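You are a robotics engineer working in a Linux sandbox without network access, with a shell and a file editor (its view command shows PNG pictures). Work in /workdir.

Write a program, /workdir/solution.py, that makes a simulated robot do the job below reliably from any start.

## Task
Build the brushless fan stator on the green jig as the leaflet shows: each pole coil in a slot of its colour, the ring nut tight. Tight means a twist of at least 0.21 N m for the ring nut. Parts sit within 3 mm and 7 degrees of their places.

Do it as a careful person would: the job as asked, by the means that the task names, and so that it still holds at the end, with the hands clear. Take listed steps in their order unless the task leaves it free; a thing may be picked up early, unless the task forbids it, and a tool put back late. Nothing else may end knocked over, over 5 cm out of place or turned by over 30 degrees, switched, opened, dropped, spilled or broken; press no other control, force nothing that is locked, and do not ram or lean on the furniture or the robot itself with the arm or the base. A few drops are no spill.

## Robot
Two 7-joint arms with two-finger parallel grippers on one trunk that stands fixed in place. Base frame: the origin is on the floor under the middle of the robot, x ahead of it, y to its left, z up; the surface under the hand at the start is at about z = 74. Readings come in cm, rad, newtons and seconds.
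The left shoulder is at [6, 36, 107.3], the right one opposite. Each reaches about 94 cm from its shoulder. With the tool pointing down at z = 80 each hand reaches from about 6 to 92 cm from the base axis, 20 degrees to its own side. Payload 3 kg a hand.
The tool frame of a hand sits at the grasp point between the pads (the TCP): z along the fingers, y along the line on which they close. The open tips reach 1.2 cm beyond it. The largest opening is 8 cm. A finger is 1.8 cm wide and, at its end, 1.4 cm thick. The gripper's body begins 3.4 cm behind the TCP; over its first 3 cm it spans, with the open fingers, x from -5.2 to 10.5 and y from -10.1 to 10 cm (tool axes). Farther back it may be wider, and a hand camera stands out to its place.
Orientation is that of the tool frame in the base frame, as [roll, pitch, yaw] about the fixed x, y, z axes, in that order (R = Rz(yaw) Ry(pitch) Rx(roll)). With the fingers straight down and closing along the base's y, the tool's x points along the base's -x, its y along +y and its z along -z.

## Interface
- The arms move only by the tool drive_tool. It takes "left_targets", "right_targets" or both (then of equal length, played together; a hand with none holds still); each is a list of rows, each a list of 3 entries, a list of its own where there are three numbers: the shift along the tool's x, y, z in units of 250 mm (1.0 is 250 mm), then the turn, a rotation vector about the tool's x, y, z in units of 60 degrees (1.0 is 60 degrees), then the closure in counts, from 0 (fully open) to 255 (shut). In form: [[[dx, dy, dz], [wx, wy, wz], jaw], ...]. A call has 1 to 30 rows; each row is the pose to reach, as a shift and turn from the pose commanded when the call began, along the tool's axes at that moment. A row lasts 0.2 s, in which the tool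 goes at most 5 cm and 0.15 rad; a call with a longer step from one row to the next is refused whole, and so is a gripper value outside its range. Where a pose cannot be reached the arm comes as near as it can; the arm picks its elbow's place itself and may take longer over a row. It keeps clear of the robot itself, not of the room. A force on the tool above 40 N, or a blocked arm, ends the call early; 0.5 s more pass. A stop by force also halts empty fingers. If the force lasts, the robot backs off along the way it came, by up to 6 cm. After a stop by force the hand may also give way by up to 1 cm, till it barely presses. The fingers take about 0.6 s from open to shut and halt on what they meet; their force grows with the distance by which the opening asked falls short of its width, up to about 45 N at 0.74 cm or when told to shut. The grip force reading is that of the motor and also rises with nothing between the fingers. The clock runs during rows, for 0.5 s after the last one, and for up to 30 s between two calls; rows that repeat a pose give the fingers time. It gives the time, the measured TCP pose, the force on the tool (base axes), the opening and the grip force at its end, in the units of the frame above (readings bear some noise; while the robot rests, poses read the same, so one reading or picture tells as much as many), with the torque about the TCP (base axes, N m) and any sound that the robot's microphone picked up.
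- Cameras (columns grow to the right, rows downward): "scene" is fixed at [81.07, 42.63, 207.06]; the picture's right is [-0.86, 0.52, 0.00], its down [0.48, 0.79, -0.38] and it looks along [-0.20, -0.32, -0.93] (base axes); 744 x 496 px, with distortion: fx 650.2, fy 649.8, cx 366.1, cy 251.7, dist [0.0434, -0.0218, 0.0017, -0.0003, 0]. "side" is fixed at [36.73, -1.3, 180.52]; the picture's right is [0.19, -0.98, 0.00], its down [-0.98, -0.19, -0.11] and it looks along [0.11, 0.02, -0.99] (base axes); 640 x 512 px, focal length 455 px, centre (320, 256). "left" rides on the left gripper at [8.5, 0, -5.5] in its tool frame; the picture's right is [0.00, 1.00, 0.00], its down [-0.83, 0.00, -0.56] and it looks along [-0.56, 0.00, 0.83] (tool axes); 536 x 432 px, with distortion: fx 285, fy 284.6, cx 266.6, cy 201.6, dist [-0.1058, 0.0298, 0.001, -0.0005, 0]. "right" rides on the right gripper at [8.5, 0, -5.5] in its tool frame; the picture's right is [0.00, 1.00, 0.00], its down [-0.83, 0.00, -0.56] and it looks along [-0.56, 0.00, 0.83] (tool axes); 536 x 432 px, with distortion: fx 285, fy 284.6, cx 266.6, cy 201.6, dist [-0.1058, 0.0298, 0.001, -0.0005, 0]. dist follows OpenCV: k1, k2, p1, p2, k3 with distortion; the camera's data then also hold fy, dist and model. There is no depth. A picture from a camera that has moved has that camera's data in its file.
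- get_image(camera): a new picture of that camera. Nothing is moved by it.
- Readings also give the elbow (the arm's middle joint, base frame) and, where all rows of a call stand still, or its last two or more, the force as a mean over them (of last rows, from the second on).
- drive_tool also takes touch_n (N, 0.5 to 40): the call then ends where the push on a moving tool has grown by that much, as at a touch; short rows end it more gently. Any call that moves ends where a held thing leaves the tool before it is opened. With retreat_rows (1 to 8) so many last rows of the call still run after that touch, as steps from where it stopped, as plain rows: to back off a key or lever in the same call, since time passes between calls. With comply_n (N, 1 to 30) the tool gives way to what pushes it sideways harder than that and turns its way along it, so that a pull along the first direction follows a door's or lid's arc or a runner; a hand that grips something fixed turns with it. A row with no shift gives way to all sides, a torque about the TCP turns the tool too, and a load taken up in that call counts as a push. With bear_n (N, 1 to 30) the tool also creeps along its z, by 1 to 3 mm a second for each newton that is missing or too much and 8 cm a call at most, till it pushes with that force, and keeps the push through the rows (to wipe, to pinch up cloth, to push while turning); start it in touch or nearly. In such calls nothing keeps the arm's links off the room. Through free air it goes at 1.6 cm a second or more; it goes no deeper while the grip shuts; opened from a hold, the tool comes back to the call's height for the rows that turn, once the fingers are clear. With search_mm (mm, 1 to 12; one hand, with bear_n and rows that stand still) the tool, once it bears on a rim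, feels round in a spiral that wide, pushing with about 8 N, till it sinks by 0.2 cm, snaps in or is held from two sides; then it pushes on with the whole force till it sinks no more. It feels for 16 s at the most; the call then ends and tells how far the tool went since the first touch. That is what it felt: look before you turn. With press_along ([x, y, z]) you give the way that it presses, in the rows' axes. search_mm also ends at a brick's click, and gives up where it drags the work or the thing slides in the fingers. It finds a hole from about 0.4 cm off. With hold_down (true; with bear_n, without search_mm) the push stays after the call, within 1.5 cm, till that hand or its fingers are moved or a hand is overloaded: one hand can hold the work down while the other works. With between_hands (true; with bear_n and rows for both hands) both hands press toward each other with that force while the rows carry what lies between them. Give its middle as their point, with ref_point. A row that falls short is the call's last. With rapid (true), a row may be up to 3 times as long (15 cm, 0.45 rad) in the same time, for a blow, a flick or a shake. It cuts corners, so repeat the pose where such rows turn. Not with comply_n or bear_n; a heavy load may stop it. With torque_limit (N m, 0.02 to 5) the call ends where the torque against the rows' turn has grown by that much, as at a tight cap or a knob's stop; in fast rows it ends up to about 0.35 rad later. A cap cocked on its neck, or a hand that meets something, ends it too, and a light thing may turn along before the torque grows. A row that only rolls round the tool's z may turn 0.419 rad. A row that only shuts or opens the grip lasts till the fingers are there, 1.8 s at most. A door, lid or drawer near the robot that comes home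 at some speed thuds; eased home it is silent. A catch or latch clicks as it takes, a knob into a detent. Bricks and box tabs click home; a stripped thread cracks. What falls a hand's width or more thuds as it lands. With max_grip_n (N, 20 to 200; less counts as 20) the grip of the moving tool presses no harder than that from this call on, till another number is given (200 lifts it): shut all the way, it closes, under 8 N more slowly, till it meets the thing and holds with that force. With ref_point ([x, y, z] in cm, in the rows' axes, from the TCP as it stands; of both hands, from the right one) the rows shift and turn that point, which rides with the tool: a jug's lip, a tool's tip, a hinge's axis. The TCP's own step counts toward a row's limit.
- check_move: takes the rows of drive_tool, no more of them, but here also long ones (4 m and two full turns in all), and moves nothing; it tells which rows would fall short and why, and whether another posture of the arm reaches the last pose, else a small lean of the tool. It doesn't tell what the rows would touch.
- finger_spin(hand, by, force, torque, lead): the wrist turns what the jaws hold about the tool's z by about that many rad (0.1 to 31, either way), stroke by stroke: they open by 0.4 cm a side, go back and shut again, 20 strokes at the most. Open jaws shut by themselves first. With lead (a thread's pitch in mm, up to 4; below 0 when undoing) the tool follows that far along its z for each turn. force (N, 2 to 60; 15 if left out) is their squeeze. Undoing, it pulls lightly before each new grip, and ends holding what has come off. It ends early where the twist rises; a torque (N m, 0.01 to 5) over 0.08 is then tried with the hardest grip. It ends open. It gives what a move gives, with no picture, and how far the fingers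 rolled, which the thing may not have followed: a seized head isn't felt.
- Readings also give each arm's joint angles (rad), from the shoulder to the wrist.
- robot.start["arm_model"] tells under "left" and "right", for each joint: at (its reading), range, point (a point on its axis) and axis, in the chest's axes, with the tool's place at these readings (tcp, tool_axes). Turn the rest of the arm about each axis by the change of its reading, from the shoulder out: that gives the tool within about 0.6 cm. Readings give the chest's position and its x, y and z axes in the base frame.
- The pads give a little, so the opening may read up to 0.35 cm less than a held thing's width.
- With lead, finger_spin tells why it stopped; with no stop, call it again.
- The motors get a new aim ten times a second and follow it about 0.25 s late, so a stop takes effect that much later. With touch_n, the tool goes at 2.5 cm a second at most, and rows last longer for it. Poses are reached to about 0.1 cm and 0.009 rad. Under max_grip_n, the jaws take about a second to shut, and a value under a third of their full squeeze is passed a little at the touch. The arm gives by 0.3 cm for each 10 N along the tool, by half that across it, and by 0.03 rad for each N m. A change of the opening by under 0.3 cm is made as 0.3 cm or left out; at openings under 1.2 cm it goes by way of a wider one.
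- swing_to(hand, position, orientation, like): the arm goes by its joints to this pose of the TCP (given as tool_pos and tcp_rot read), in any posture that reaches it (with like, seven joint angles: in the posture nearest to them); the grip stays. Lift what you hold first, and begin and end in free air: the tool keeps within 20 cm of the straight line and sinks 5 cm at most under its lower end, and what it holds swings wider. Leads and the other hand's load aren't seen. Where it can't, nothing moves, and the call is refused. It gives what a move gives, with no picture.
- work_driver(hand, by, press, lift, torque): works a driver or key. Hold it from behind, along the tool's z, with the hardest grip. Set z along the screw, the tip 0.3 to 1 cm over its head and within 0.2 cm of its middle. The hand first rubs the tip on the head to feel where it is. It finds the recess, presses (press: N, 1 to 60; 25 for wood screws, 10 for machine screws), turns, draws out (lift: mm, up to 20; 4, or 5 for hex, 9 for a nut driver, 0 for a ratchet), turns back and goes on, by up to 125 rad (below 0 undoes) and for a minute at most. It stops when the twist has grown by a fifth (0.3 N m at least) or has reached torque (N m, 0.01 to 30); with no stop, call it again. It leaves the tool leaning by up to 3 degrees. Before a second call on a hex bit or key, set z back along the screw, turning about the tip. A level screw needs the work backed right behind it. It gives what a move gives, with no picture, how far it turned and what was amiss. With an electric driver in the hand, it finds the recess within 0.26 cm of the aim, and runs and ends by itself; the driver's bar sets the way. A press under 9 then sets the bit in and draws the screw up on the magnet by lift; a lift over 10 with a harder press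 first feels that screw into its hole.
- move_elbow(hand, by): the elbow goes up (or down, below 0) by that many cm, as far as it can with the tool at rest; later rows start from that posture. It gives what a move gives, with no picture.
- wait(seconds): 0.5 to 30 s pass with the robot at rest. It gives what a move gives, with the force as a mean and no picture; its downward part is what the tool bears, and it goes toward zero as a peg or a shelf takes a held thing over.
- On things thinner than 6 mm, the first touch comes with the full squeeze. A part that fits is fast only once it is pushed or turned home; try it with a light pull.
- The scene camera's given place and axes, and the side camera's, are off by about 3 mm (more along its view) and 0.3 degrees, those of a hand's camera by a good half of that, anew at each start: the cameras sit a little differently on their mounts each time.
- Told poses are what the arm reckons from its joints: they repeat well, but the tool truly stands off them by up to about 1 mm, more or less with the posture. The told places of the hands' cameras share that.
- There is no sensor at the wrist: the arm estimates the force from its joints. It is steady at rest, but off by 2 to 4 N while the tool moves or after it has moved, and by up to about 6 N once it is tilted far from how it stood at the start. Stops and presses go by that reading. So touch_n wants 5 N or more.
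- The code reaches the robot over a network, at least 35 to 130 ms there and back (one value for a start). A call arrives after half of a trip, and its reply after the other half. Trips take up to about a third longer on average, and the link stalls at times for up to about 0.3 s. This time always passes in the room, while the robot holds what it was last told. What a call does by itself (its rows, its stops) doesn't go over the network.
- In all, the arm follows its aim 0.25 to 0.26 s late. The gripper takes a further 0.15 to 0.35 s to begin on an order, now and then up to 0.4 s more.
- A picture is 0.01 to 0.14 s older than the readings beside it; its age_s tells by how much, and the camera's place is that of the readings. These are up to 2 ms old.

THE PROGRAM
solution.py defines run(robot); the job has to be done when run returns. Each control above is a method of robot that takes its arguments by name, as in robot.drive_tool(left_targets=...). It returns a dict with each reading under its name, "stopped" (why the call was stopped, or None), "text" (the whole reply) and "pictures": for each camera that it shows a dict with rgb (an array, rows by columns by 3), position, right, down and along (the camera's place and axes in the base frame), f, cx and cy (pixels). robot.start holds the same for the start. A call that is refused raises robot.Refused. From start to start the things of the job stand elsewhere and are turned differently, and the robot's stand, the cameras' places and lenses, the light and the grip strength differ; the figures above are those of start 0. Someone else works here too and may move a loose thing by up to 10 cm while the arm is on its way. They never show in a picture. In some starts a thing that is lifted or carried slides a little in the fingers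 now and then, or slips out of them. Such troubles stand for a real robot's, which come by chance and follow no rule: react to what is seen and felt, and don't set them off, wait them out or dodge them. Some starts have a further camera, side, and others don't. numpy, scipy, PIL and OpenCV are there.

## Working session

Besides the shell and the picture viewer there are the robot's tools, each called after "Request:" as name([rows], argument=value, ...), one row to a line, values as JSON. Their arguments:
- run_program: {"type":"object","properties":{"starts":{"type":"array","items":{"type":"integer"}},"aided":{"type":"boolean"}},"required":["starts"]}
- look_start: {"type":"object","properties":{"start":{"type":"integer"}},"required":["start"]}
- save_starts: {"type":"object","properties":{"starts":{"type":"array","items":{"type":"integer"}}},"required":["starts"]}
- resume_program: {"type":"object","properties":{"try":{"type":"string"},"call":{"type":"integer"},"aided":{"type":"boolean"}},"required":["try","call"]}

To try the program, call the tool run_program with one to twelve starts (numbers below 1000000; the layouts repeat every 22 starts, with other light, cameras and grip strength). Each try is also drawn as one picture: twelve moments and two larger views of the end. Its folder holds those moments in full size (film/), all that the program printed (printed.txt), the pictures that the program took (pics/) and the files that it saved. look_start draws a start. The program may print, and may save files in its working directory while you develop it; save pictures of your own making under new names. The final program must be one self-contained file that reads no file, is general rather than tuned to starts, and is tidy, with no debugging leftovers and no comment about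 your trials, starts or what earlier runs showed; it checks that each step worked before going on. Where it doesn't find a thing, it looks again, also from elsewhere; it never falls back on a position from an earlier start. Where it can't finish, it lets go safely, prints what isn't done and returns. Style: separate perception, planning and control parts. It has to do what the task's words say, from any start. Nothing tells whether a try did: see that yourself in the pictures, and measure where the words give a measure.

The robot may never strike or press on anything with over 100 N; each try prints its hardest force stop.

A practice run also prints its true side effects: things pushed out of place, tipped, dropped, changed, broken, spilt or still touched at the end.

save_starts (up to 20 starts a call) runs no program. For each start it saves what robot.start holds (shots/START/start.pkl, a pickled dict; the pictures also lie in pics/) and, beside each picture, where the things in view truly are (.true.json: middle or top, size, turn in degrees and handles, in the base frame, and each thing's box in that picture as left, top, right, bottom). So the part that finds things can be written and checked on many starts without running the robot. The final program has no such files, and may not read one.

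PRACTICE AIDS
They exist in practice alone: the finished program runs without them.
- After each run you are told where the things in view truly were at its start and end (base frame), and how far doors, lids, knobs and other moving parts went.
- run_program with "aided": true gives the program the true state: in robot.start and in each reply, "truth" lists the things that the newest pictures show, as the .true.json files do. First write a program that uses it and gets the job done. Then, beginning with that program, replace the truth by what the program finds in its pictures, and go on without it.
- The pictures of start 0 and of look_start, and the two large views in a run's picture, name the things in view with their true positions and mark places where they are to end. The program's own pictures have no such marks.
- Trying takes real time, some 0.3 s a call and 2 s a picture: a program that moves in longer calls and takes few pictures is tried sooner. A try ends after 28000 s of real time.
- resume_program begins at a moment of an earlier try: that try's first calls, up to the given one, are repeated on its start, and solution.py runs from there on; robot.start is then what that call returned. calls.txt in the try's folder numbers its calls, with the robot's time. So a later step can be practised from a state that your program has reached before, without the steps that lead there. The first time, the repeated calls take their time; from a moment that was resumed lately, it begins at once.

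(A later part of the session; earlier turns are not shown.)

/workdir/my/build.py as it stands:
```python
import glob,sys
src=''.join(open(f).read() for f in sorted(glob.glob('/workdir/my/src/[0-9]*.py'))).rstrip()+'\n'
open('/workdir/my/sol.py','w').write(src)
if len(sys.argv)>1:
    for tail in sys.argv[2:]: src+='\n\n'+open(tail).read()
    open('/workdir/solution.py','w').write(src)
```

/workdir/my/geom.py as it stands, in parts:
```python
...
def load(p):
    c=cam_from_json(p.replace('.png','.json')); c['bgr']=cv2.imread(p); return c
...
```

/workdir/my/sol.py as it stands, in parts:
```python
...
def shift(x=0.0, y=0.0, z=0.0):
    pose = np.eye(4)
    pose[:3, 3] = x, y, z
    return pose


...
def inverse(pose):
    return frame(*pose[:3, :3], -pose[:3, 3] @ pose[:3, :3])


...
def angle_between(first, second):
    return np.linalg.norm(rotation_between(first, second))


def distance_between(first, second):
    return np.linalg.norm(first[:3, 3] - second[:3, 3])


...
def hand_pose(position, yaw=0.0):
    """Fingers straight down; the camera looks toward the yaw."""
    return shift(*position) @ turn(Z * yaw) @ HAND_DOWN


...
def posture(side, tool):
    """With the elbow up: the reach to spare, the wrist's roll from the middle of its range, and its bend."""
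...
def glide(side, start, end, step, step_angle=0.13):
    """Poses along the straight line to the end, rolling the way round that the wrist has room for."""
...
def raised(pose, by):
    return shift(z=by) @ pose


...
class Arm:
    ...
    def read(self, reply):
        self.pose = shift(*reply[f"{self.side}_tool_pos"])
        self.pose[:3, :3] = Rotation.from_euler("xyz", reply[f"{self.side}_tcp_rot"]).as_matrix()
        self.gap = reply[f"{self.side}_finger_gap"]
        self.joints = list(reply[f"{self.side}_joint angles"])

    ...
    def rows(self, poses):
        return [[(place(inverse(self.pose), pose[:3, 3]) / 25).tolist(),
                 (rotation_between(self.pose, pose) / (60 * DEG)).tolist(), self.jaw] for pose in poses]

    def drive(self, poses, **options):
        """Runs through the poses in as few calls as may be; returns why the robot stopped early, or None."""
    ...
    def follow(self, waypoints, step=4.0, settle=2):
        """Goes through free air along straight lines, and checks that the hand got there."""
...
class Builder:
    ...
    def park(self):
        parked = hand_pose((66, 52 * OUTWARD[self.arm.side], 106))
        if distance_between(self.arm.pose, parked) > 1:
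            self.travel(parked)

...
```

```bash
cd /workdir/my; cat src/80_job.py; cat rep.py rep2.py
```

```text
# ======================================================================================================================
# The job
# ======================================================================================================================

OUTWARD = {"left": 1, "right": -1}
NUT_TORQUE = 0.32                       # N m, half as much again as counts as tight
NUT_GRIP = 0.85                         # the height of the TCP over the nut's middle
SLOT_PLAY = 0.2                         # by which a coil is drawn in against the hub
COIL_HOVER, COIL_ENTRY = 5.2, 1.75      # heights over the seat: for measuring, and just clear of the hub
SLOT_OFFSETS = [(0, 0), (0.08, 0), (0, 0.08), (0, -0.08), (-0.08, 0), (0.16, 0)]


class GiveUp(Exception):
    """The job can't be finished."""


class Builder:
    def __init__(self, robot):
        self.arms = {side: Arm(robot, side) for side in SIDES}
        self.arm = self.arms["right"]
        self.hubs = {}          # the hub's pose as each arm reckons it
        self.scene = None
        self.load = None
        self.move = None        # the move under way

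    # Moving about

    def travel(self, goal):
        arm = self.arm
        obstacles = self.scene.obstacles() if self.scene else with_margin(np.zeros((0, 3)), 0)
        way = route(arm.side, arm.pose, goal, obstacles, arm.gap, self.load)
        if way is None:
            raise Setback("no free way for the hand")
        arm.follow(way, step=2.5 if self.load else 4.0)
        self.check_load()

    def park(self):
        parked = hand_pose((66, 52 * OUTWARD[self.arm.side], 106))
        if distance_between(self.arm.pose, parked) > 1:
            self.travel(parked)

    def sides(self):
        """Both sides, that of the working arm first."""
        return sorted(SIDES, key=lambda side: side != self.arm.side)

    def use(self, side):
        """One arm works at a time, while the other keeps out of its way."""
        if side != self.arm.side:
            self.park()
            self.arm = self.arms[side]
        if abs(self.arm.joints[0]) > 2.0:       # the shoulder has flipped over, which cuts the arm's reach
            self.park()
            self.arm.untwist()

    def holds_load(self):
        return self.load is not None and self.arm.gap > self.load.gap - 0.7 * SQUEEZE

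    def check_load(self):
        if self.load and not self.holds_load():
            raise Setback("it has slipped out")

    # Looking

    def look_from(self, pose):
        """A picture from a pose, or from as near to it as the arm gets."""
        with suppress(Setback):
            self.travel(pose)
        return self.arm.look()

    def overview(self, spots):
        """Pictures of the whole table, each arm taking those of its own side."""
        views = []
        for side in self.sides():
            self.use(side)
            views += [self.look_from(hand_pose((x, y * OUTWARD[side], 106))) for x, y in spots]
        return views

    def get_bearings(self):
        views = []
        for spots in ([(42, 22), (68, 22)], [(55, 38), (55, 8), (74, 12)]):
            views += self.overview(spots)
            hub = find_hub(views, WORK_AREA)
            if hub is not None:
                break
        else:
            raise GiveUp("the jig wasn't found")
        self.scene = Scene(views, hub)
        for side in self.sides():
            self.use(side)
            self.calibrate_arm()
        if not self.hubs:
            raise GiveUp("the hub couldn't be measured")
        self.scene.hub = next(iter(self.hubs.values()))
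        self.hubs = {side: self.hubs.get(side, self.scene.hub) for side in SIDES}

    def calibrate_arm(self):
        arm, hub, views = self.arm, self.scene.hub, []
        for height, roll in ((88.5, -100), (88.5, 0), (88.5, 100), (90, 50), (90, -50), (90, -140)):
            pose = viewpoint(arm.side, hub[:2, 3], height, MID_ROLL[arm.side] + roll * DEG)
            if pose is not None:
                views.append(self.look_from(pose))
            result = calibrate(views[-4:], hub) if len(views) >= 3 else None
            if result:
                arm.mount_error, self.hubs[arm.side] = result
                return

    def look_at(self, xy, height, roll=0.0):
        """A picture of a spot from above, taken with the working arm if that reaches; None if neither does."""
        for side in self.sides():
            pose = viewpoint(side, xy, height, roll)
            if pose is not None:
                self.use(side)
                return self.look_from(pose)
        return None

    def look_around(self, kind, xy, height, roll=0.0):
        view = self.look_at(xy, height, roll)
        if view:
            self.scene.revise(view, xy, 0.9 * (height - TABLE_Z), kind)

    def look_on_jig(self, kind):
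        rolls = MID_ROLL[self.arm.side] + np.array([-110, 0, 110]) * DEG
        views = [self.look_at(self.scene.hub[:2, 3], 91, roll) for roll in rolls]
        self.scene.revise_jig([view for view in views if view], kind)

    def look_all_over(self, kind):
        for view in self.overview([(42, 22), (68, 22)]):
            self.scene.revise(view, place(view.tool, Z)[:2], 40, kind)

    def search(self, kind, near):
        """Looks from more and more places, till all the parts of a kind that aren't fitted are known."""
        around_hub = place(self.scene.hub, 11 * np.array([X, Y, -X, -Y]))[:, :2]
        looks = [(self.look_around, near, 94), (self.look_around, near, 100, 90 * DEG), (self.look_on_jig,),
                 *((self.look_around, xy, 97) for xy in around_hub), (self.look_all_over,)]
        for look, *where in looks:
            if not self.scene.accounts_for(kind):
                look(kind, *where)

    # Handling

    def plan(self, kind):
        """The part of this kind to take next and the move with it, or None. What lies on the jig comes first."""
        sides = self.sides()
        plans = [(part, plan_move(self.scene, part, sides)) for part in self.scene.candidates(kind)]
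        return min([(part, move) for part, move in plans if move], default=None, key=lambda plan: (
            self.scene.doubt(plan[0]) > 0, not plan[0].perched, not plan[1].final, sides.index(plan[1].side)))

    def choose(self, kind):
        """Looks for the parts of a kind as far as is needed, and plans the next move with one of them."""
        parts = self.scene.candidates(kind)
        if not any(self.scene.doubt(part) < 0 for part in parts):
            self.search(kind, parts[0].position[:2] if parts else self.scene.hub[:2, 3])
        plan = self.plan(kind)
        for roll in (0, -70 * DEG, 70 * DEG):
            if plan is None:
                for part in self.scene.candidates(kind):
                    self.scene.forget(part)
                    self.look_around(kind, part.position[:2], 91, roll)
                self.search(kind, self.scene.hub[:2, 3])
                plan = self.plan(kind)
        if plan is None:
            raise GiveUp(f"no {kind.name} was found that the hand can take")
        return plan

    def approach(self, part, move):
        """Brings the hand over a part and looks again. Returns the part as now seen, or None if it isn't as thought."""
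        self.use(move.side)
        arm, gap = self.arm, move.grip.width + APPROACH_ROOM
        self.travel(hover_pose(self.scene.obstacles(), part.pose @ move.grip.pose, (arm.gap, gap)))
        arm.open_to(gap)
        self.scene.forget(part)
        if part.perched:
            return part
        for seen in self.scene.revise(arm.look(), part.position[:2], 13, part.kind):
            seen.pose = nearest_alike(seen.kind, seen.pose, part.pose)
            if distance_between(seen.pose, part.pose) < 1.0 and angle_between(seen.pose, part.pose) < 10 * DEG:
                pick = seen.pose @ move.grip.pose
                room = room_from_above(self.scene.obstacles(but=seen), pick, gap)
                if room > -0.25 and posture(arm.side, pick)[0] > 0.1:
                    return seen
        self.scene.mishaps.append((arm.side, part.pose @ move.grip.pose))
        self.search(part.kind, part.position[:2])
        return None

    def close_on(self, pick):
        """Comes down to a grip and shuts the fingers, unless they meet something on the way."""
        self.travel(raised(pick, 3.2))
        if self.arm.feel(pick, step=0.5) and self.arm.pose[2, 3] > pick[2, 3] + 0.3:
            raise Setback("the fingers met something on the way down")
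        self.arm.shut()

    def grasp(self, part, grip):
        arm, pick = self.arm, part.pose @ grip.pose
        self.close_on(pick)
        if abs(arm.gap - grip.width) > 0.45:
            raise Setback("the fingers didn't get hold of it")
        self.scene.forget(part)
        along_pads = place(inverse(arm.pose), pick[:3, 3]) * (1, 0, 1)
        self.load = Load(part.kind, shift(*along_pads) @ inverse(grip.pose), arm.gap)

    def let_go(self, room, rise):
        self.arm.open_to(min(self.arm.gap + room, FULL_GAP))
        self.load = None
        self.arm.follow([raised(self.arm.pose, rise)], step=2.0)

    def set_down(self, goal):
        kind, tool = self.load.kind, goal @ inverse(self.load.pose)
        self.travel(raised(tool, 1.5))
        self.arm.feel(raised(tool, -0.4), step=0.3)
        self.check_load()
        self.let_go(APPROACH_ROOM, 4.0)
        self.scene.loose.append(Sighting(kind, settled(kind, goal), tool[:3, 3], 0.0, SURE_QUALITY + 0.1, 1.0))

    def put_away(self):
        """Puts the held part on a free spot or, for want of one, on what lies below it."""
        arm = self.arm
        arm.follow([raised(arm.pose, 1.0)], step=0.5)
        goal = spare_place(self.scene, arm.side, arm.pose, self.load)
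        if goal is not None:
            self.set_down(goal)
        else:
            arm.feel(at_height(arm.pose, TABLE_Z + 1.5))
            self.let_go(APPROACH_ROOM, 4.0)

    # Fitting

    def own(self, seat):
        """A seat as the working arm reckons it."""
        return self.hubs[self.arm.side] @ inverse(self.scene.hub) @ seat

    def measure_load(self):
        view = self.arm.look()
        self.load.pose = measure_hold(view, self.load.kind, self.load.pose)
        return view

    def look_at_stator(self):
        return self.arm.look().past(self.scene.jig_solids()[2:])

    def slide_home(self, target):
        """Lowers a coil, going on from wherever the slot has pushed the hand. Returns whether it is seated."""
        arm, aim = self.arm, raised(target, -0.4)
        for _ in range(5):
            before = arm.pose[2, 3]
            arm.feel(aim, step=0.2)
            self.check_load()
            if arm.pose[2, 3] < target[2, 3] + 0.2 or arm.pose[2, 3] > before - 0.08:
                break
            aim = moved_to(aim, (*arm.pose[:2, 3], aim[2, 3]))
        return arm.pose[2, 3] < target[2, 3] + 0.2

    def fit_coil(self, seat):
        arm, hub, in_hub = self.arm, self.hubs[self.arm.side], inverse(self.scene.hub) @ seat
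        for offset in SLOT_OFFSETS:
            self.travel(raised(hub @ in_hub @ inverse(self.load.pose), COIL_HOVER))
            seen = measure_hub(self.measure_load(), hub)
            if seen is not None and distance_between(seen, hub) < 0.3:
                hub = moved_to(hub, (*seen[:2, 3], HUB_TOP))
            target = seating_pose(hub @ in_hub @ shift(*offset), self.load)
            if room_from_above(self.scene.obstacles(), target, arm.gap) < -0.3:
                raise Setback("it has slid too far in the fingers")
            arm.follow([raised(target, COIL_ENTRY)], step=1.5)
            arm.trim(raised(target, COIL_ENTRY))
            if self.slide_home(target):
                arm.feel(shift(*(-SLOT_PLAY * seat[:3, 0] + 0.05 * Z)) @ arm.pose, step=0.05)
                self.let_go(RELEASE_ROOM, 90 - arm.pose[2, 3])
                return
            arm.follow([at_height(arm.pose, target[2, 3] + COIL_ENTRY + 0.5)], step=0.5)
        raise Setback("it doesn't enter its slot")

    def fit_ring(self, seat):
        arm, kind, seat = self.arm, self.load.kind, self.own(seat)
        entry = SHAFT_TOP + 1.2 - kind.seat_z
        self.travel(raised(seat @ inverse(self.load.pose), entry + 0.5))
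        self.measure_load()
        target = seating_pose(seat, self.load)
        arm.follow([raised(target, entry)], step=1.5)
        arm.trim(raised(target, entry))
        end = lowest_release(raised(target, -0.3))
        arm.feel(end, step=0.2 if kind is NUT else 0.4)
        for _ in range(2):
            if self.holds_load() and arm.pose[2, 3] > end[2, 3] + 0.5:
                arm.feel_round()
        self.check_load()
        if arm.pose[2, 3] > end[2, 3] + 0.6:
            raise Setback("it doesn't go down the shaft")
        self.let_go(APPROACH_ROOM, 91 - arm.pose[2, 3])

    def feels_seated(self, kind, move):
        """Takes hold at the seat, to feel whether a part is there, and presses it down."""
        arm, room = self.arm, RELEASE_ROOM if kind.is_coil else APPROACH_ROOM
        arm.open_to(kind.width + room)
        self.close_on(lowest_release(self.own(move.goal) @ move.grip.pose))
        there = abs(arm.gap - kind.width) < 0.35
        if there:
            arm.feel(lowest_release(raised(arm.pose, -0.8)), step=0.2)
        self.let_go(room, 91 - arm.pose[2, 3])
        return there

    def confirm(self, kind, move, feel=True):
        """Books a part as fitted if it is seen on its seat or, where the picture leaves doubt, felt there."""
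        seated = looks_seated(self.look_at_stator(), kind, self.own(move.goal))
        seated = seated or (feel and self.feels_seated(kind, move))
        if seated:
            self.scene.fitted.append((kind, move.goal))
        return seated

    def screw_down(self, height, back_off):
        """Turns the nut from a height on its thread; returns whether the twist rose, and its height then."""
        arm, hub = self.arm, self.hubs[self.arm.side]
        arm.open_to(NUT.width + APPROACH_ROOM)
        self.close_on(moved_to(arm.pose, (*hub[:2, 3], height + NUT_GRIP)))
        if abs(arm.gap - NUT.width) > 0.45:
            raise Setback("the fingers didn't get hold of the nut")
        if back_off:
            arm.spin(-np.pi, NUT_TORQUE)
            arm.shut()
        arm.feel(raised(arm.pose, -0.3), step=0.1)
        twisted = False
        for _ in range(6):
            if not twisted and arm.pose[2, 3] > TIGHT_NUT_Z + NUT_GRIP - 0.4:
                twisted = arm.spin(25, NUT_TORQUE)
        return twisted, arm.pose[2, 3] - NUT_GRIP

    def tighten(self):
        """The nut is tight once the twist has risen to the torque with the nut at the foot of its thread."""
        arm, twisted, height = self.arm, False, NUT.seat_z
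        for _ in range(4):
            try:
                twisted, height = self.screw_down(height, back_off=twisted)
            except Setback as setback:
                print(f"Setback in tightening: {setback}")
                twisted = False
            self.let_go(APPROACH_ROOM, 91 - arm.pose[2, 3])
            height = measure_nut(self.look_at_stator(), self.hubs[arm.side]) or height
            if twisted and height < TIGHT_NUT_Z + 0.4:
                return
        raise GiveUp("the ring nut couldn't be tightened")

    # The order of the work

    def advance(self, kind):
        """Takes a part one move further: to its seat, or to a spot from which it can be fitted."""
        part, move = self.choose(kind)
        part, self.move = self.approach(part, move), move
        if part is None:
            return
        self.grasp(part, move.grip)
        if move.final:
            (self.fit_coil if kind.is_coil else self.fit_ring)(move.goal)
            if not self.confirm(kind, move):
                raise Setback("it isn't on its seat")
        else:
            self.set_down(move.goal)

    def recover(self, kind):
        """Gets the hand empty and free, and finds the part again. It may have dropped onto its seat."""
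        arm, move, spot = self.arm, self.move, self.arm.pose[:2, 3]
        self.move = None
        if self.holds_load():
            self.put_away()
            return
        self.let_go(APPROACH_ROOM, 1.0)
        self.look_around(kind, spot, 92)
        if move and move.final and not self.scene.accounts_for(kind):
            near_seat = np.linalg.norm(spot - move.goal[:2, 3]) < 1.5
            if self.confirm(kind, move, feel=near_seat):
                return
        self.search(kind, spot)

    def install(self, kind):
        missing, step, self.move = self.scene.missing(kind), self.advance, None
        for _ in range(24):
            try:
                step(kind)
                step = self.advance
            except Setback as setback:
                print(f"Setback with the {kind.name}: {setback}")
                self.scene.mishaps.append((self.arm.side, self.arm.pose))
                step = self.recover
            if self.scene.missing(kind) < missing:
                return
        raise GiveUp(f"the {kind.name} couldn't be fitted")

    def build(self):
        self.get_bearings()
        for kind in LEAFLET_ORDER:
            self.install(kind)
        self.tighten()

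    def stand_down(self):
        """Lets go safely and takes the hand clear of the work."""
        try:
            if self.holds_load():
                self.put_away()
            elif self.arm.pose[2, 3] < TRAVEL_Z:
                self.let_go(RELEASE_ROOM, 1.0)
            self.park()
        except Setback as setback:
            print(f"The {self.arm.side} hand couldn't be taken clear: {setback}")


def run(robot):
    builder = Builder(robot)
    try:
        builder.build()
        print("The stator is built and its ring nut is tight.")
    except (GiveUp, Setback) as reason:
        left = LEAFLET_ORDER[len(builder.scene.fitted) if builder.scene else 0:]
        steps = [f"fit the {kind.name}" for kind in left] + ["tighten the ring nut"]
        print(f"Stopped: {reason}. Not done: {', '.join(steps)}.")
    builder.stand_down()
import sys,re,glob,numpy as np
# short report of runs: the unusual lines only
for run in sys.argv[1:]:
  for f in sorted(glob.glob(f'/workdir/runs/{run}*/log.txt'),key=lambda f:int(re.findall(r'start(\d+)',f)[0])):
    L=open(f).read().split('\n'); print('==',f.split('/')[-2],L[-2][:40]); exp=None; holds=[]; done=[]; plan=[]; rev=[]; feels=[]
    for i,l in enumerate(L):
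        if 'CHOOSE' in l: plan.append(l.split()[3][0]+('L' if ' left ' in l else 'R')+('>' if 'stage' in l else ''))
        if ' grasp gap' in l: exp=np.array(re.findall(r'\((\S+) \S+ (\S+)\|tip (\S+)\)',l)[0],float)
        if ' hold pic' in l:
            h=np.array(re.findall(r'\((\S+) \S+ (\S+)\|tip (\S+)\)',l)[0],float); d=h-exp; big=abs(d[0])>.22 or abs(d[1])>.2 or abs(d[2])>3.5
            holds.append('%.0f,%.0f'%(d[0]*100,d[1]*100))
            if big: print('  SLID',l[:150],'exp',exp)
        if 'DONE' in l:
            done.append(re.findall(r' q(\S+)',l)[0][1:]); d=np.array(re.findall(r'\[([^\]]*)\]',l)[0].split(),float)
            if np.abs(d).max()>.27 or int(re.findall(r'(\d+)deg',l)[0])>4: print('  ',l[:150])
        if ' revise' in l: rev+= [q[1:] for q in re.findall(r' q(\S+)',l)]
        if 'FELT' in l and 'spacer True' not in l or ' NUT ' in l or ' ROUND' in l or 'PRINT' in l and 'is built' not in l or 'Traceback' in l or 'Error' in l or 'File ' in l: print('  ',l[:170])
        if ' spin' in l and '-s' in sys.argv: print('  ',l[:260])
        if ' hub None' in l: print('  ',l)
    print('  plan',' '.join(plan)); print('  holds',' '.join(holds)); print('  seen',' '.join(rev),'seated',' '.join(done))
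import sys,re,glob
# stress report: what follows each drop
for run in sys.argv[1:]:
  if run[0]=='-': continue
  for f in sorted(glob.glob(f'/workdir/runs/{run}*/log.txt'),key=lambda f:int(re.findall(r'start(\d+)',f)[0])):
    L=open(f).read().split('\n'); print('==',f.split('/')[-2],L[-2][:40]); on=False; out=[]; truth=''
    for l in L:
        if ' DROP' in l or 'left the tool' in l and 'STOP' in l: on=True; out.append('\n '+l.split()[1]+' '+('DROP '+re.sub(r'\((\S+) (\S+) (\S+)\|.*\)',r'z\3',l.split('DROP ')[1]) if 'DROP' in l else 'SLIP'+l[l.index('[['):]))
        elif 'Traceback' in l or 'Error' in l or 'File ' in l or 'Stopped' in l: out.append('\n   '+l[:150])
        elif 'CHOOSE' in l and on:
            p=re.findall(r'\((\S+) (\S+) (\S+)\|',l)[0]; out.append(f" [{p[0][:-1]},{p[1][:-1]},{p[2][:-1]} {l.split()[9][0]}{'F' if ' final' in l else ''} {re.findall(r' (w\S+) ',l)[0]} {re.findall(r' t(\d+>\d+)',l)[0]}]")
        elif ' revise' in l and on: out.append('.')
        elif ' JIG' in l: q=re.findall(r' q(\S+)',l); out.append(' J'+l.split()[3][3:]+(':'+q[0] if q else '-'))
        elif 'Setback' in l and 'purpose' not in l and 'left the tool' not in l: out.append(' !'+l.split()[1]+l.split(':',1)[1][:32])
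        elif 'DONE' in l and on and float(re.findall(r' q(\S+)',l)[0])>.6 or 'FELT' in l and 'True' in l and on: on=False; out.append(' ok')
    print(''.join(out)[:2600])
```

```bash
cd /workdir/runs; ls; grep -n -i "short" 019_start18/log.txt | head -20; grep -n -i "short" 019_start16/log.txt | head -5; grep -l -i "check_move" */calls.txt | head; ls 019_start18
```

```text
003_start0
004_start0
005_start0
006_start0
007_start3
007_start5
008_start3
008_start5
009_start0
010_start1
010_start2
010_start3
011_start11
011_start17
011_start4
011_start5
011_start6
011_start7
012_start5
013_start17
013_start5
013_start8
013_start9
014_start5
015_start5
016_start17
017_start10
017_start12
017_start13
017_start14
017_start15
017_start8
018_start15
018_start5
019_start16
019_start18
019_start19
162:936 c367 PRINT Setback with the clamp disc: the right arm fell short
166:948 c374 PRINT Setback with the clamp disc: the right arm fell short
167:950 c376 PRINT Setback with the clamp disc: the right arm fell short
168:952 c378 PRINT Setback with the clamp disc: the right arm fell short
169:954 c380 PRINT Setback with the clamp disc: the right arm fell short
170:956 c382 PRINT Setback with the clamp disc: the right arm fell short
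171:957 c384 PRINT Setback with the clamp disc: the right arm fell short
174:963 c389 PRINT Setback with the clamp disc: the right arm fell short
175:964 c391 PRINT Setback with the clamp disc: the right arm fell short
176:966 c393 PRINT Setback with the clamp disc: the right arm fell short
177:968 c395 PRINT Setback with the clamp disc: the right arm fell short
180:974 c400 PRINT Setback with the clamp disc: the right arm fell short
154:926 c328 PRINT Setback with the clamp disc: the left arm fell short
155:928 c330 PRINT Setback with the clamp disc: the left arm fell short
156:930 c332 PRINT Setback with the clamp disc: the left arm fell short
157:932 c334 PRINT Setback with the clamp disc: the left arm fell short
158:934 c336 PRINT Setback with the clamp disc: the left arm fell short
005_start0/calls.txt
012_start5/calls.txt
calls.txt
film
film.png
log.txt
pics
pics.jsonl
printed.txt
solution.py
```

```bash
cd /workdir/runs; sed -n 150,182p 019_start18/log.txt | cut -c1-220; sed -n '360,378p' 019_start18/calls.txt | cut -c1-300; echo; sed -n 150,157p 019_start16/log.txt | cut -c1-220;  sed -n '326,332p' 019_start16/calls.txt | cut -c1-300; grep -i check_move 005_start0/calls.txt 012_start5/calls.txt | cut -c1-400 | head -5; grep -i -A6 "check" 012_start5/printed.txt | head -40 | cut -c1-500
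```

```text
886 c343  DONE pic57 blue coil q0.77 [ 0.06 -0.04 -0.19] 1deg TRUE [74.2, -10.1, 78.9] y30.0 t0
886 c343 CHOOSE clamp disc (70.05 -27.33 74.70|-0 -0 -1) right final pick (70.05 -27.33 75.70|-180 -0 -121) w2.5 f0.0 goal (70.66 -12.00 80.30|0 0 0) t0>0 cpu 0
890 c346  revise pic58  ['(70.08 -27.34 74.70|0 -0 -1) q0.83 TRUE [70.1, -27.3, 74.7] y-22.0 t0'] cpu 1
894 c348  feel False [-0.05  0.09  0.02] z75.72
895 c349  grasp gap 2.48 (0.06 0.00 1.01|tip 0.0)
902 c352 DROP clamp disc (70.67 -13.80 91.91|-12 1 -0) r 1.5
907 c355 PRINT Setback with the clamp disc: dropped on purpose
912 c359  revise pic59  ['(71.19 -21.49 74.64|-179 0 0) q0.87 TRUE [71.2, -21.4, 74.7] y-7.0 t180'] cpu 1
912 c359 CHOOSE clamp disc (71.19 -21.49 74.64|-179 0 0) right stage pick (71.20 -21.84 75.77|180 30 -90) w5.8 f0.3 goal (68.00 -28.00 76.84|97 0 90) t179>97 cpu 1
920 c362  revise pic60  ['(71.14 -21.47 74.69|180 -1 -1) q0.77 TRUE [71.2, -21.4, 74.7] y-7.0 t180'] cpu 0
925 c364  feel False [ 0.04 -0.03 -0.05] z75.77
926 c365  grasp gap 5.66 (0.22 0.00 1.13|tip 150.6)
936 c367 PRINT Setback with the clamp disc: the right arm fell short
939 c369  feel False [ 0.16 -0.02  3.63] z79.13
945 c373  revise pic61  ['(69.23 -26.01 74.70|179 1 2) q0.94 TRUE [69.2, -25.9, 74.7] y136.0 t180'] cpu 1
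945 c373 CHOOSE clamp disc (69.23 -26.01 74.70|179 1 2) right stage pick (69.25 -26.36 75.81|-180 30 -88) w5.8 f0.3 goal (68.00 -28.00 76.86|95 0 91) t179>95 cpu 2
948 c374 PRINT Setback with the clamp disc: the right arm fell short
950 c376 PRINT Setback with the clamp disc: the right arm fell short
952 c378 PRINT Setback with the clamp disc: the right arm fell short
954 c380 PRINT Setback with the clamp disc: the right arm fell short
956 c382 PRINT Setback with the clamp disc: the right arm fell short
957 c384 PRINT Setback with the clamp disc: the right arm fell short
960 c388  revise pic62  ['(69.17 -26.08 75.21|-177 24 56) q0.92 TRUE [69.2, -25.9, 74.7] y136.0 t180'] cpu 1
960 c388 CHOOSE clamp disc (69.17 -26.08 75.21|-177 24 56) right stage pick (69.14 -26.12 75.79|180 15 -132) w5.8 f0.3 goal (68.00 -28.00 76.96|-51 81 -33) t156>84 cpu 1
963 c389 PRINT Setback with the clamp disc: the right arm fell short
964 c391 PRINT Setback with the clamp disc: the right arm fell short
966 c393 PRINT Setback with the clamp disc: the right arm fell short
968 c395 PRINT Setback with the clamp disc: the right arm fell short
972 c399  revise pic63  ['(69.19 -26.11 75.22|-176 21 68) q0.93 TRUE [69.2, -25.9, 74.7] y136.0 t180'] cpu 1
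972 c399 CHOOSE clamp disc (69.19 -26.11 75.22|-176 21 68) right stage pick (69.23 -26.04 76.08|180 30 -121) w5.8 f0.3 goal (68.00 -28.00 76.99|-29 72 -32) t158>74 cpu 1
974 c400 PRINT Setback with the clamp disc: the right arm fell short
985 c405  revise pic64  ['(69.18 -25.99 74.67|-180 1 -0) q0.89 TRUE [69.2, -25.9, 74.7] y136.0 t180'] cpu 1
985 c405 CHOOSE clamp disc (69.18 -25.99 74.67|-180 1 -0) right stage pick (69.18 -26.34 75.79|-180 30 -90) w5.8 f0.3 goal (68.00 -28.00 76.84|96 0 89) t179>96 cpu 1
360 918.0 s drive_tool
361 919.6 s drive_tool
362 919.7 s get_image
363 922.5 s drive_tool
364 924.6 s drive_tool
365 926.3 s drive_tool
366 932.6 s drive_tool
367 935.6 s drive_tool
368 936.9 s drive_tool
369 939.3 s drive_tool
370 940.5 s drive_tool
371 941.8 s drive_tool
372 944.8 s drive_tool
373 944.8 s get_image
374 948.1 s drive_tool
375 949.5 s drive_tool
376 950.2 s drive_tool
377 951.2 s drive_tool
378 952.0 s drive_tool

892 c319  feel False [ 0.01 -0.02  0.08] z75.85
894 c320  grasp gap 5.68 (-0.77 -0.00 0.93|tip -130.4)
910 c324  feel True [0.01 0.08 0.43] z77.20
912 c326 CHOOSE clamp disc (56.00 -32.00 76.84|-180 84 -60) left stage pick (55.96 -31.93 77.02|180 25 119) w5.8 f0.3 goal (50.00 -28.00 75.67|-0 20 -1) t96>20 cpu 2
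926 c328 PRINT Setback with the clamp disc: the left arm fell short
928 c330 PRINT Setback with the clamp disc: the left arm fell short
930 c332 PRINT Setback with the clamp disc: the left arm fell short
932 c334 PRINT Setback with the clamp disc: the left arm fell short
326 912.4 s drive_tool
327 919.9 s drive_tool
328 925.9 s drive_tool
329 927.1 s drive_tool
330 927.9 s drive_tool
331 929.4 s drive_tool
332 930.2 s drive_tool
005_start0/calls.txt:8 7.5 s check_move
005_start0/calls.txt:9 7.6 s check_move
012_start5/calls.txt:4 7.1 s check_move
012_start5/calls.txt:7 9.7 s check_move
012_start5/calls.txt:10 12.2 s check_move
```

```bash
cd /workdir; python3 - <<'E'
import pickle,glob
s=pickle.load(open(sorted(glob.glob('shots/*/start.pkl'))[0],'rb'))
print(s.keys())
import json
print(json.dumps(s['arm_model']['right'],default=str)[:2500])
E
cat my/reach_test.py | head -60
```

```text
dict_keys(['stopped', 'text', 't', 'left_tool_pos', 'left_tcp_rot', 'left_wrist_force', 'left_torque', 'left_finger_gap', 'left_finger_force', 'left_joint angles', 'left_elbow', 'right_tool_pos', 'right_tcp_rot', 'right_wrist_force', 'right_torque', 'right_finger_gap', 'right_finger_force', 'right_joint angles', 'right_elbow', 'chest position', 'chest axes', 'pictures', 'arm_model'])
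{"at": [0.32027, -0.16965, 0.09739, 2.35759, 0.02059, 0.95295, 0.40561], "range": [[-2.86234, 2.86234], [-1.72788, 1.72788], [-2.86234, 2.86234], [0.10472, 3.03687], [-2.86234, 2.86234], [-0.57596, 3.12414], [-3.64774, 2.07694]], "point": [[6.0, -36.0, 0.0], [6.0, -36.0, 0.0], [0.93, -37.68, 31.15], [8.36, -34.37, 32.53], [41.47, -20.02, 17.01], [41.47, -20.02, 17.01], [49.56, -16.56, 6.31]], "axis": [[0.0, 0.0, 1.0], [-0.3148, 0.9492, 0.0], [-0.1603, -0.0532, 0.9856], [-0.4042, 0.9145, -0.0164], [0.7494, 0.3208, -0.5793], [-0.3933, 0.9194, 0.0004], [-0.0001, 0.0004, -1.0]], "slides": [false, false, false, false, false, false, false], "tcp": [49.55, -16.55, -3.69], "tool_axes": [[-1.0, 0.0014, 0.0001], [0.0014, 1.0, 0.0004], [-0.0001, 0.0004, -1.0]]}
def run(robot):
    b = Builder(robot); b.park(); b.arm = arm = b.arms["left"]
    for yaw, lean in ((-20, 24), (160, 24)):
        base = turn(turn(Z * -24 * DEG)[:3, :3] @ (Y * -lean * DEG)) @ hand_pose((0, 0, 0), yaw * DEG)
        def at(spare, z=92):
            lo, hi = 40, 110
            for _ in range(30):
                mid = (lo + hi) / 2; p = moved_to(base, (6 + mid * np.cos(-20 * DEG), 36 + mid * np.sin(-20 * DEG), z))
                lo, hi = (mid, hi) if posture("left", p)[0] > spare else (lo, mid)
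            return p
        arm.follow([at(8, 100), at(2)])
        for spare in (1, .5, .35, .2, .1, 0, -.2, -.5):
            p = at(spare); t0 = robot.wait(seconds=0.5)["t"]
            txt = robot.check_move(left_targets=arm.rows([p]))["text"][:100]
            r = arm.read(robot.drive_tool(left_targets=arm.rows(glide("left", arm.pose, p, 0.5) + [p] * 2)))
            print(yaw, spare, p[:3, 3].round(1), (arm.pose[:3, 3] - p[:3, 3]).round(2), "ang %.3f" % angle_between(arm.pose, p), "sp %.2f" % posture("left", arm.pose)[0], "q4", r["left_joint angles"][3], arm.force, r["stopped"], "%.1fs" % (r["t"] - t0), txt)
        arm.follow([at(8, 100)])
```

```bash
cd /workdir/my; cat > e21.py <<'E'
def run(robot):
    def PP(x,y,z,*e):
        p=shift(x,y,z); p[:3,:3]=Rotation.from_euler("xyz",e,degrees=True).as_matrix(); return p
    def P(p):
        e = Rotation.from_matrix(p[:3, :3]).as_euler("xyz", degrees=True)
        return "(%.1f %.1f %.1f|%.0f %.0f %.0f)" % (*p[:3, 3], *e)
    out=open("log.txt","w")
    def say(*a): out.write(" ".join(str(x) for x in a)+"\n"); out.flush()
    b = Builder(robot); b.arm=b.arms["left"]; b.park(); b.arm = arm = b.arms["right"]
    part=PP(71.19,-21.49,74.64,-179,0,0); pick=PP(71.2,-21.84,75.77,180,30,-90); goal=PP(68,-28,76.84,97,0,90)
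    tool=goal@inverse(part)@pick
    pick,tool=raised(pick,12),raised(tool,12)
    arm.follow([raised(pick,8),pick]); say("pick",arm.joints,np.round(posture("right",arm.pose),2))
    poses=glide("right",pick,tool,2.5)
    r=robot.check_move(right_targets=arm.rows(poses[::2]+poses[-1:])); say({k:v for k,v in r.items() if k!="pictures"})
    for p in poses:
        st=arm.drive([p,p]); say(P(p),"err %.2f %.3f"%(distance_between(arm.pose,p),angle_between(arm.pose,p)),arm.joints,np.round(posture("right",p),2),st)
    r=robot.check_move(right_targets=arm.rows([raised(arm.pose,1)])); say(r["text"])
    r=robot.drive_tool(right_targets=arm.rows([raised(arm.pose,1)]*2)); say(r["text"]); arm.read(r)
    r=robot.check_move(right_targets=arm.rows([hand_pose((100,-30,80))])); say({k:v for k,v in r.items() if k!="pictures"})
E
python3 build.py run e21.py
```

```text
(no output)
```

Request:
run_program(starts=[18], aided=true)

```text
start 18: the program ran to its end; ended at 30 s after 26 calls; force stops 0; side effects: none; picture: runs/020_start18/film.png
truly, at the start (base frame, cm): red pole coil middle [85.2, -7.6, 75.5], turned 119.0 degrees; yellow pole coil middle [53.3, -21.3, 75.5], turned -95.0 degrees; blue pole coil middle [59.6, 14.3, 75.5], turned -147.0 degrees; red pole coil middle [77.6, -4.3, 75.5], turned 34.0 degrees; yellow pole coil middle [77.5, 15.2, 75.5], turned 37.0 degrees; blue pole coil middle [85.6, 5.7, 75.5], turned -22.0 degrees; clamp disc middle [70.1, -27.3, 74.7], turned -22.0 degrees; nylon spacer middle [57.7, -29.4, 74.6], turned -114.0 degrees; driver board middle [81.9, -22.7, 74.7], turned 101.0 degrees; ring nut middle [69.8, -1.4, 74.7], turned 17.0 degrees; stator hub middle [70.7, -12.0, 80.0], turned -90.0 degrees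; spares box lid flap middle [49.7, 21.9, 74.1], turned to 0.0 degrees (shut 90.0, open 0.0); spares box left lid wing middle [60.3, 31.2, 74.1], turned to 0.0 degrees (shut 90.0, open 0.0); spares box lid middle [49.7, 31.5, 74.1], turned to 0.0 degrees (shut 90.0, open 0.0); spares box left back ear middle [61.3, 41.6, 74.1], turned to 0.0 degrees (shut 90.0, open 0.0); spares box right lid wing middle [39.2, 31.2, 74.1], turned to 0.0 degrees (shut 90.0, open 0.0)
truly, at the end (base frame, cm): red pole coil middle [85.2, -7.6, 75.5], turned 119.0 degrees; yellow pole coil middle [53.3, -21.3, 75.5], turned -95.0 degrees; blue pole coil middle [59.6, 14.3, 75.5], turned -147.0 degrees; red pole coil middle [77.6, -4.3, 75.5], turned 34.0 degrees; yellow pole coil middle [77.5, 15.2, 75.5], turned 37.0 degrees; blue pole coil middle [85.6, 5.7, 75.5], turned -22.0 degrees; clamp disc middle [70.1, -27.3, 74.7], turned -22.0 degrees; nylon spacer middle [57.7, -29.4, 74.6], turned -114.0 degrees; driver board middle [81.9, -22.7, 74.7], turned 101.0 degrees; ring nut middle [69.8, -1.4, 74.7], turned 17.0 degrees; stator hub middle [70.7, -12.0, 80.0], turned -90.0 degrees; leaflet middle [81.6, 54.0, 87.3], turned -90.0 degrees; rotor ring middle [81.7, -49.5, 74.8], turned -90.0 degrees; spares box left side middle [61.3, 52.2, 74.1], turned to 0.0 degrees (shut 90.0, open 0.0); top cover middle [66.9, -57.5, 76.0], turned -90.0 degrees; spares box left back ear middle [61.3, 41.6, 74.1], turned to 0.0 degrees (shut 90.0, open 0.0)
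truly, parts that move: spares box lid flap turns from 90 (shut) to 0 (open) degrees: 0 at the start, 0 to 0 on the way, 0 at the end; spares box left lid wing turns from 90 (shut) to 0 (open) degrees: 0 at the start, 0 to 0 on the way, 0 at the end; spares box lid turns from 90 (shut) to 0 (open) degrees: 0 at the start, 0 to 0 on the way, 0 at the end; spares box left back ear turns from 90 (shut) to 0 (open) degrees: 0 at the start, 0 to 0 on the way, 0 at the end; spares box right lid wing turns from 90 (shut) to 0 (open) degrees: 0 at the start, 0 to 0 on the way, 0 at the end; spares box left side turns from 90 (shut) to 0 (open) degrees: 0 at the start, 0 to 0 on the way, 0 at the end; spares box left front ear turns from 90 (shut) to 0 (open) degrees: -0 at the start, -0 to -0 on the way, -0 at the end
```

```bash
cd /workdir/runs; cat 020_start18/log.txt | cut -c1-1200
```

```text
pick [-0.052, 0.604, 0.194, 1.775, 0.586, 0.806, -1.887] [14.66  1.12  0.85]
{'stopped': None, 'text': 'every row is in reach', 'every row is in reach': '', 'truth': [{'name': 'red pole coil', 'centre': [85.2, -7.6, 75.5], 'size': [4.0, 4.6, 3.0], 'yaw': 119.0, 'tilt': 0, 'foot_top_z': [74.0, 77.0]}, {'name': 'yellow pole coil', 'centre': [53.3, -21.3, 75.5], 'size': [4.0, 4.6, 3.0], 'yaw': -95.0, 'tilt': 0, 'foot_top_z': [74.0, 77.0]}, {'name': 'blue pole coil', 'centre': [59.6, 14.3, 75.5], 'size': [4.0, 4.6, 3.0], 'yaw': -147.0, 'tilt': 0, 'foot_top_z': [74.0, 77.0]}, {'name': 'red pole coil', 'centre': [77.6, -4.3, 75.5], 'size': [4.0, 4.6, 3.0], 'yaw': 34.0, 'tilt': 0, 'foot_top_z': [74.0, 77.0]}, {'name': 'yellow pole coil', 'centre': [77.5, 15.2, 75.5], 'size': [4.0, 4.6, 3.0], 'yaw': 37.0, 'tilt': 0, 'foot_top_z': [74.0, 77.0]}, {'name': 'blue pole coil', 'centre': [85.6, 5.7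, 75.5], 'size': [4.0, 4.6, 3.0], 'yaw': -22.0, 'tilt': 0, 'foot_top_z': [74.0, 77.0]}, {'name': 'clamp disc', 'centre': [70.1, -27.3, 74.7], 'size': [5.8, 5.8, 1.4], 'yaw': -22.0, 'tilt': 0, 'foot_top_z': [74.0, 75.4]}, {'name': 'nylon spacer', 'centre': [57.7, -29.4, 74.6], 'size': [2.6, 2.5, 1.2], 'yaw': -114.0, 'tilt': 0, 'foot_top_z': [74.0, 75.2]}, {'name': 'driver board',
(71.0 -22.1 87.8|-175 28 -84) err 0.04 0.003 [-0.056, 0.576, 0.204, 1.826, 0.581, 0.731, -1.969] [15.74  1.21  0.78] None
(70.8 -22.4 87.9|-170 26 -79) err 0.09 0.003 [-0.065, 0.553, 0.222, 1.874, 0.585, 0.656, -2.061] [16.76  1.29  0.71] None
(70.6 -22.7 88.0|-166 23 -74) err 0.04 0.005 [-0.072, 0.536, 0.236, 1.911, 0.578, 0.593, -2.143] [17.75  1.38  0.64] None
(70.4 -23.0 88.1|-162 20 -70) err 0.03 0.005 [-0.075, 0.517, 0.25, 1.955, 0.576, 0.515, -2.22] [18.72  1.47  0.57] None
(70.2 -23.3 88.1|-159 16 -66) err 0.04 0.007 [-0.086, 0.503, 0.267, 1.995, 0.569, 0.438, -2.311] [19.66  1.55  0.5 ] None
(70.0 -23.6 88.2|-156 12 -62) err 0.08 0.004 [-0.101, 0.49, 0.291, 2.032, 0.574, 0.365, -2.393] [20.58  1.64  0.43] None
(69.8 -23.9 88.3|-154 8 -58) err 0.11 0.005 [-0.106, 0.476, 0.307, 2.068, 0.56, 0.297, -2.463] [21.47  1.72  0.36] None
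(69.6 -24.2 88.4|-153 4 -55) err 0.10 0.005 [-0.126, 0.473, 0.333, 2.103, 0.555, 0.209, -2.548] [22.35  1.8   0.29] None
(69.4 -24.5 88.4|-151 -1 -52) err 0.14 0.008 [-0.155, 0.471, 0.375, 2.135, 0.557, 0.136, -2.637] [23.25  1.86  0.21] None
(69.2 -24.8 88.5|-150 -6 -49) err 0.07 0.005 [-0.162, 0.469, 0.386, 2.166, 0.531, 0.056, -2.695] [24.24  1.88  0.13] None
(69.0 -25.1 88.6|-150 -11 -46) err 0.02 0.005 [-0.182, 0.469, 0.408, 2.194, 0.497, -0.016, -2.759] [25.36  1.83  0.03] None
(68.8 -25.4 88.6|-150 -15 -43) err 0.09 0.005 [-0.18, 0.469, 0.41, 2.225, 0.464, -0.103, -2.801] [26.35  1.73 -0.08] None
(68.5 -25.6 88.7|-150 -20 -40) err 0.11 0.006 [-0.162, 0.473, 0.396, 2.251, 0.422, -0.175, -2.845] [27.06  1.74 -0.16] None
(68.3 -25.9 88.8|-151 -25 -37) err 0.06 0.006 [-0.175, 0.478, 0.401, 2.276, 0.374, -0.251, -2.894] [27.65  1.83 -0.23] None
(68.1 -26.2 88.9|-153 -30 -33) err 0.04 0.003 [-0.141, 0.482, 0.368, 2.297, 0.347, -0.323, -2.934] [28.19  1.9  -0.3 ] None
(67.9 -26.5 88.9|-155 -35 -29) err 0.06 0.004 [-0.141, 0.496, 0.384, 2.307, 0.405, -0.394, -3.07] [28.72  1.92 -0.38] None
(67.7 -26.8 89.0|-158 -39 -25) err 0.06 0.007 [-0.106, 0.504, 0.351, 2.327, 0.382, -0.48, -3.117] [29.09  1.73 -0.44] None
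(67.5 -27.1 89.1|-162 -44 -20) err 0.08 0.007 [-0.077, 0.511, 0.316, 2.337, 0.358, -0.532, -3.173] [24.13  0.42 -0.05] None
(67.3 -27.4 89.2|-167 -48 -14) err 0.06 0.009 [0.436, 0.52, -0.29, 2.372, 0.007, -0.571, -2.745] [21.51 -0.27  0.14] None
(67.1 -27.7 89.2|-173 -51 -8) err 0.44 0.106 [0.438, 0.518, -0.291, 2.37, 0.009, -0.565, -2.745] [22.05 -0.35  0.22] None
(66.9 -28.0 89.3|180 -54 0) err 0.80 0.205 [0.438, 0.518, -0.291, 2.37, 0.009, -0.565, -2.745] [22.95 -0.33  0.29] the arm fell short
every row is in reach
t: 30.3
left_tool_pos: [66.0, 52.0, 106.0]
left_tcp_rot: [-3.142, 0.0, -3.142]
left_wrist_force: [-1.1, -0.5, 0.1]
left_torque: [0.09, -0.05, 0.18]
left_finger_gap: 8.0
left_finger_force: 0.0
left_joint angles: [-0.115, 0.232, -0.159, 1.798, 0.04, 1.115, -0.288]
left_elbow: [20.89, 39.01, 136.21]
right_tool_pos: [67.31, -27.33, 90.25]
right_tcp_rot: [-2.911, -0.824, -0.26]
right_wrist_force: [0.8, 1.8, -1.5]
right_torque: [-0.16, -0.02, -0.15]
right_finger_gap: 8.0
right_finger_force: 0.1
right_joint angles: [0.449, 0.489, -0.3, 2.381, 0.012, -0.548, -2.752]
right_elbow: [26.69, -28.69, 131.5]
right joints allow a turn about the tool's z of: [5.236, -1.396]
chest position: [-0.01, 0.0, 107.3]
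chest axes: [[1.0, 0.0, 0.0], [0.0, 1.0, 0.0], [0.0, 0.0, 1.0]]
{'stopped': None, 'text': 'right hand would fall short: row 1 (row 1: the arm is stretched; short by 11.1 cm and 0.977 rad; no clear posture reaches the last pose from here)', 'right hand would fall short': 'row 1 (row 1: the arm is stretched; short by 11.1 cm and 0.977 rad; no clear posture reaches the last pose from here)', 'truth': [{'name': 'red pole coil', 'centre': [85.2, -7.6, 75.5], 'size': [4.0, 4.6, 3.0], 'yaw': 119.0, 'tilt': 0, 'foot_top_z': [74.0, 77.0]}, {'name': 'yellow pole coil', 'centre': [53.3, -21.3, 75.5], 'size': [4.0, 4.6, 3.0], 'yaw': -95.0, 'tilt': 0, 'foot_top_z': [74.0, 77.0]}, {'name': 'blue pole coil', 'centre': [59.6, 14.3, 75.5], 'size': [4.0, 4.6, 3.0], 'yaw': -147.0, 'tilt': 0, 'foot_top_z': [74.0, 77.0]}, {'name': 'red pole coil', 'centre': [77.6, -4.3, 75.5], 'size': [4.0, 4.6, 3.0], 'yaw': 34.0, 'tilt': 0, 'foot_top_z': [74.0, 77.0]}, {'name': 'yellow pole coil', 'centre': [77.5, 15.2, 75.5], 'size': [4.0, 4.6, 3.0], 'yaw': 37.0, 'tilt': 0, 'foot_top_z': [74.0, 77.0]}, {'name': 'blue pole coil', 'centre': [85.6, 5.7, 75.5], 'size': [4.0, 4.6, 3.0], 'yaw': -22.0, 'tilt': 0, 'foot_top_z': [74.0, 77.0]}, {'name': 'clamp disc', 'centre': [70.1, -27.3
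```

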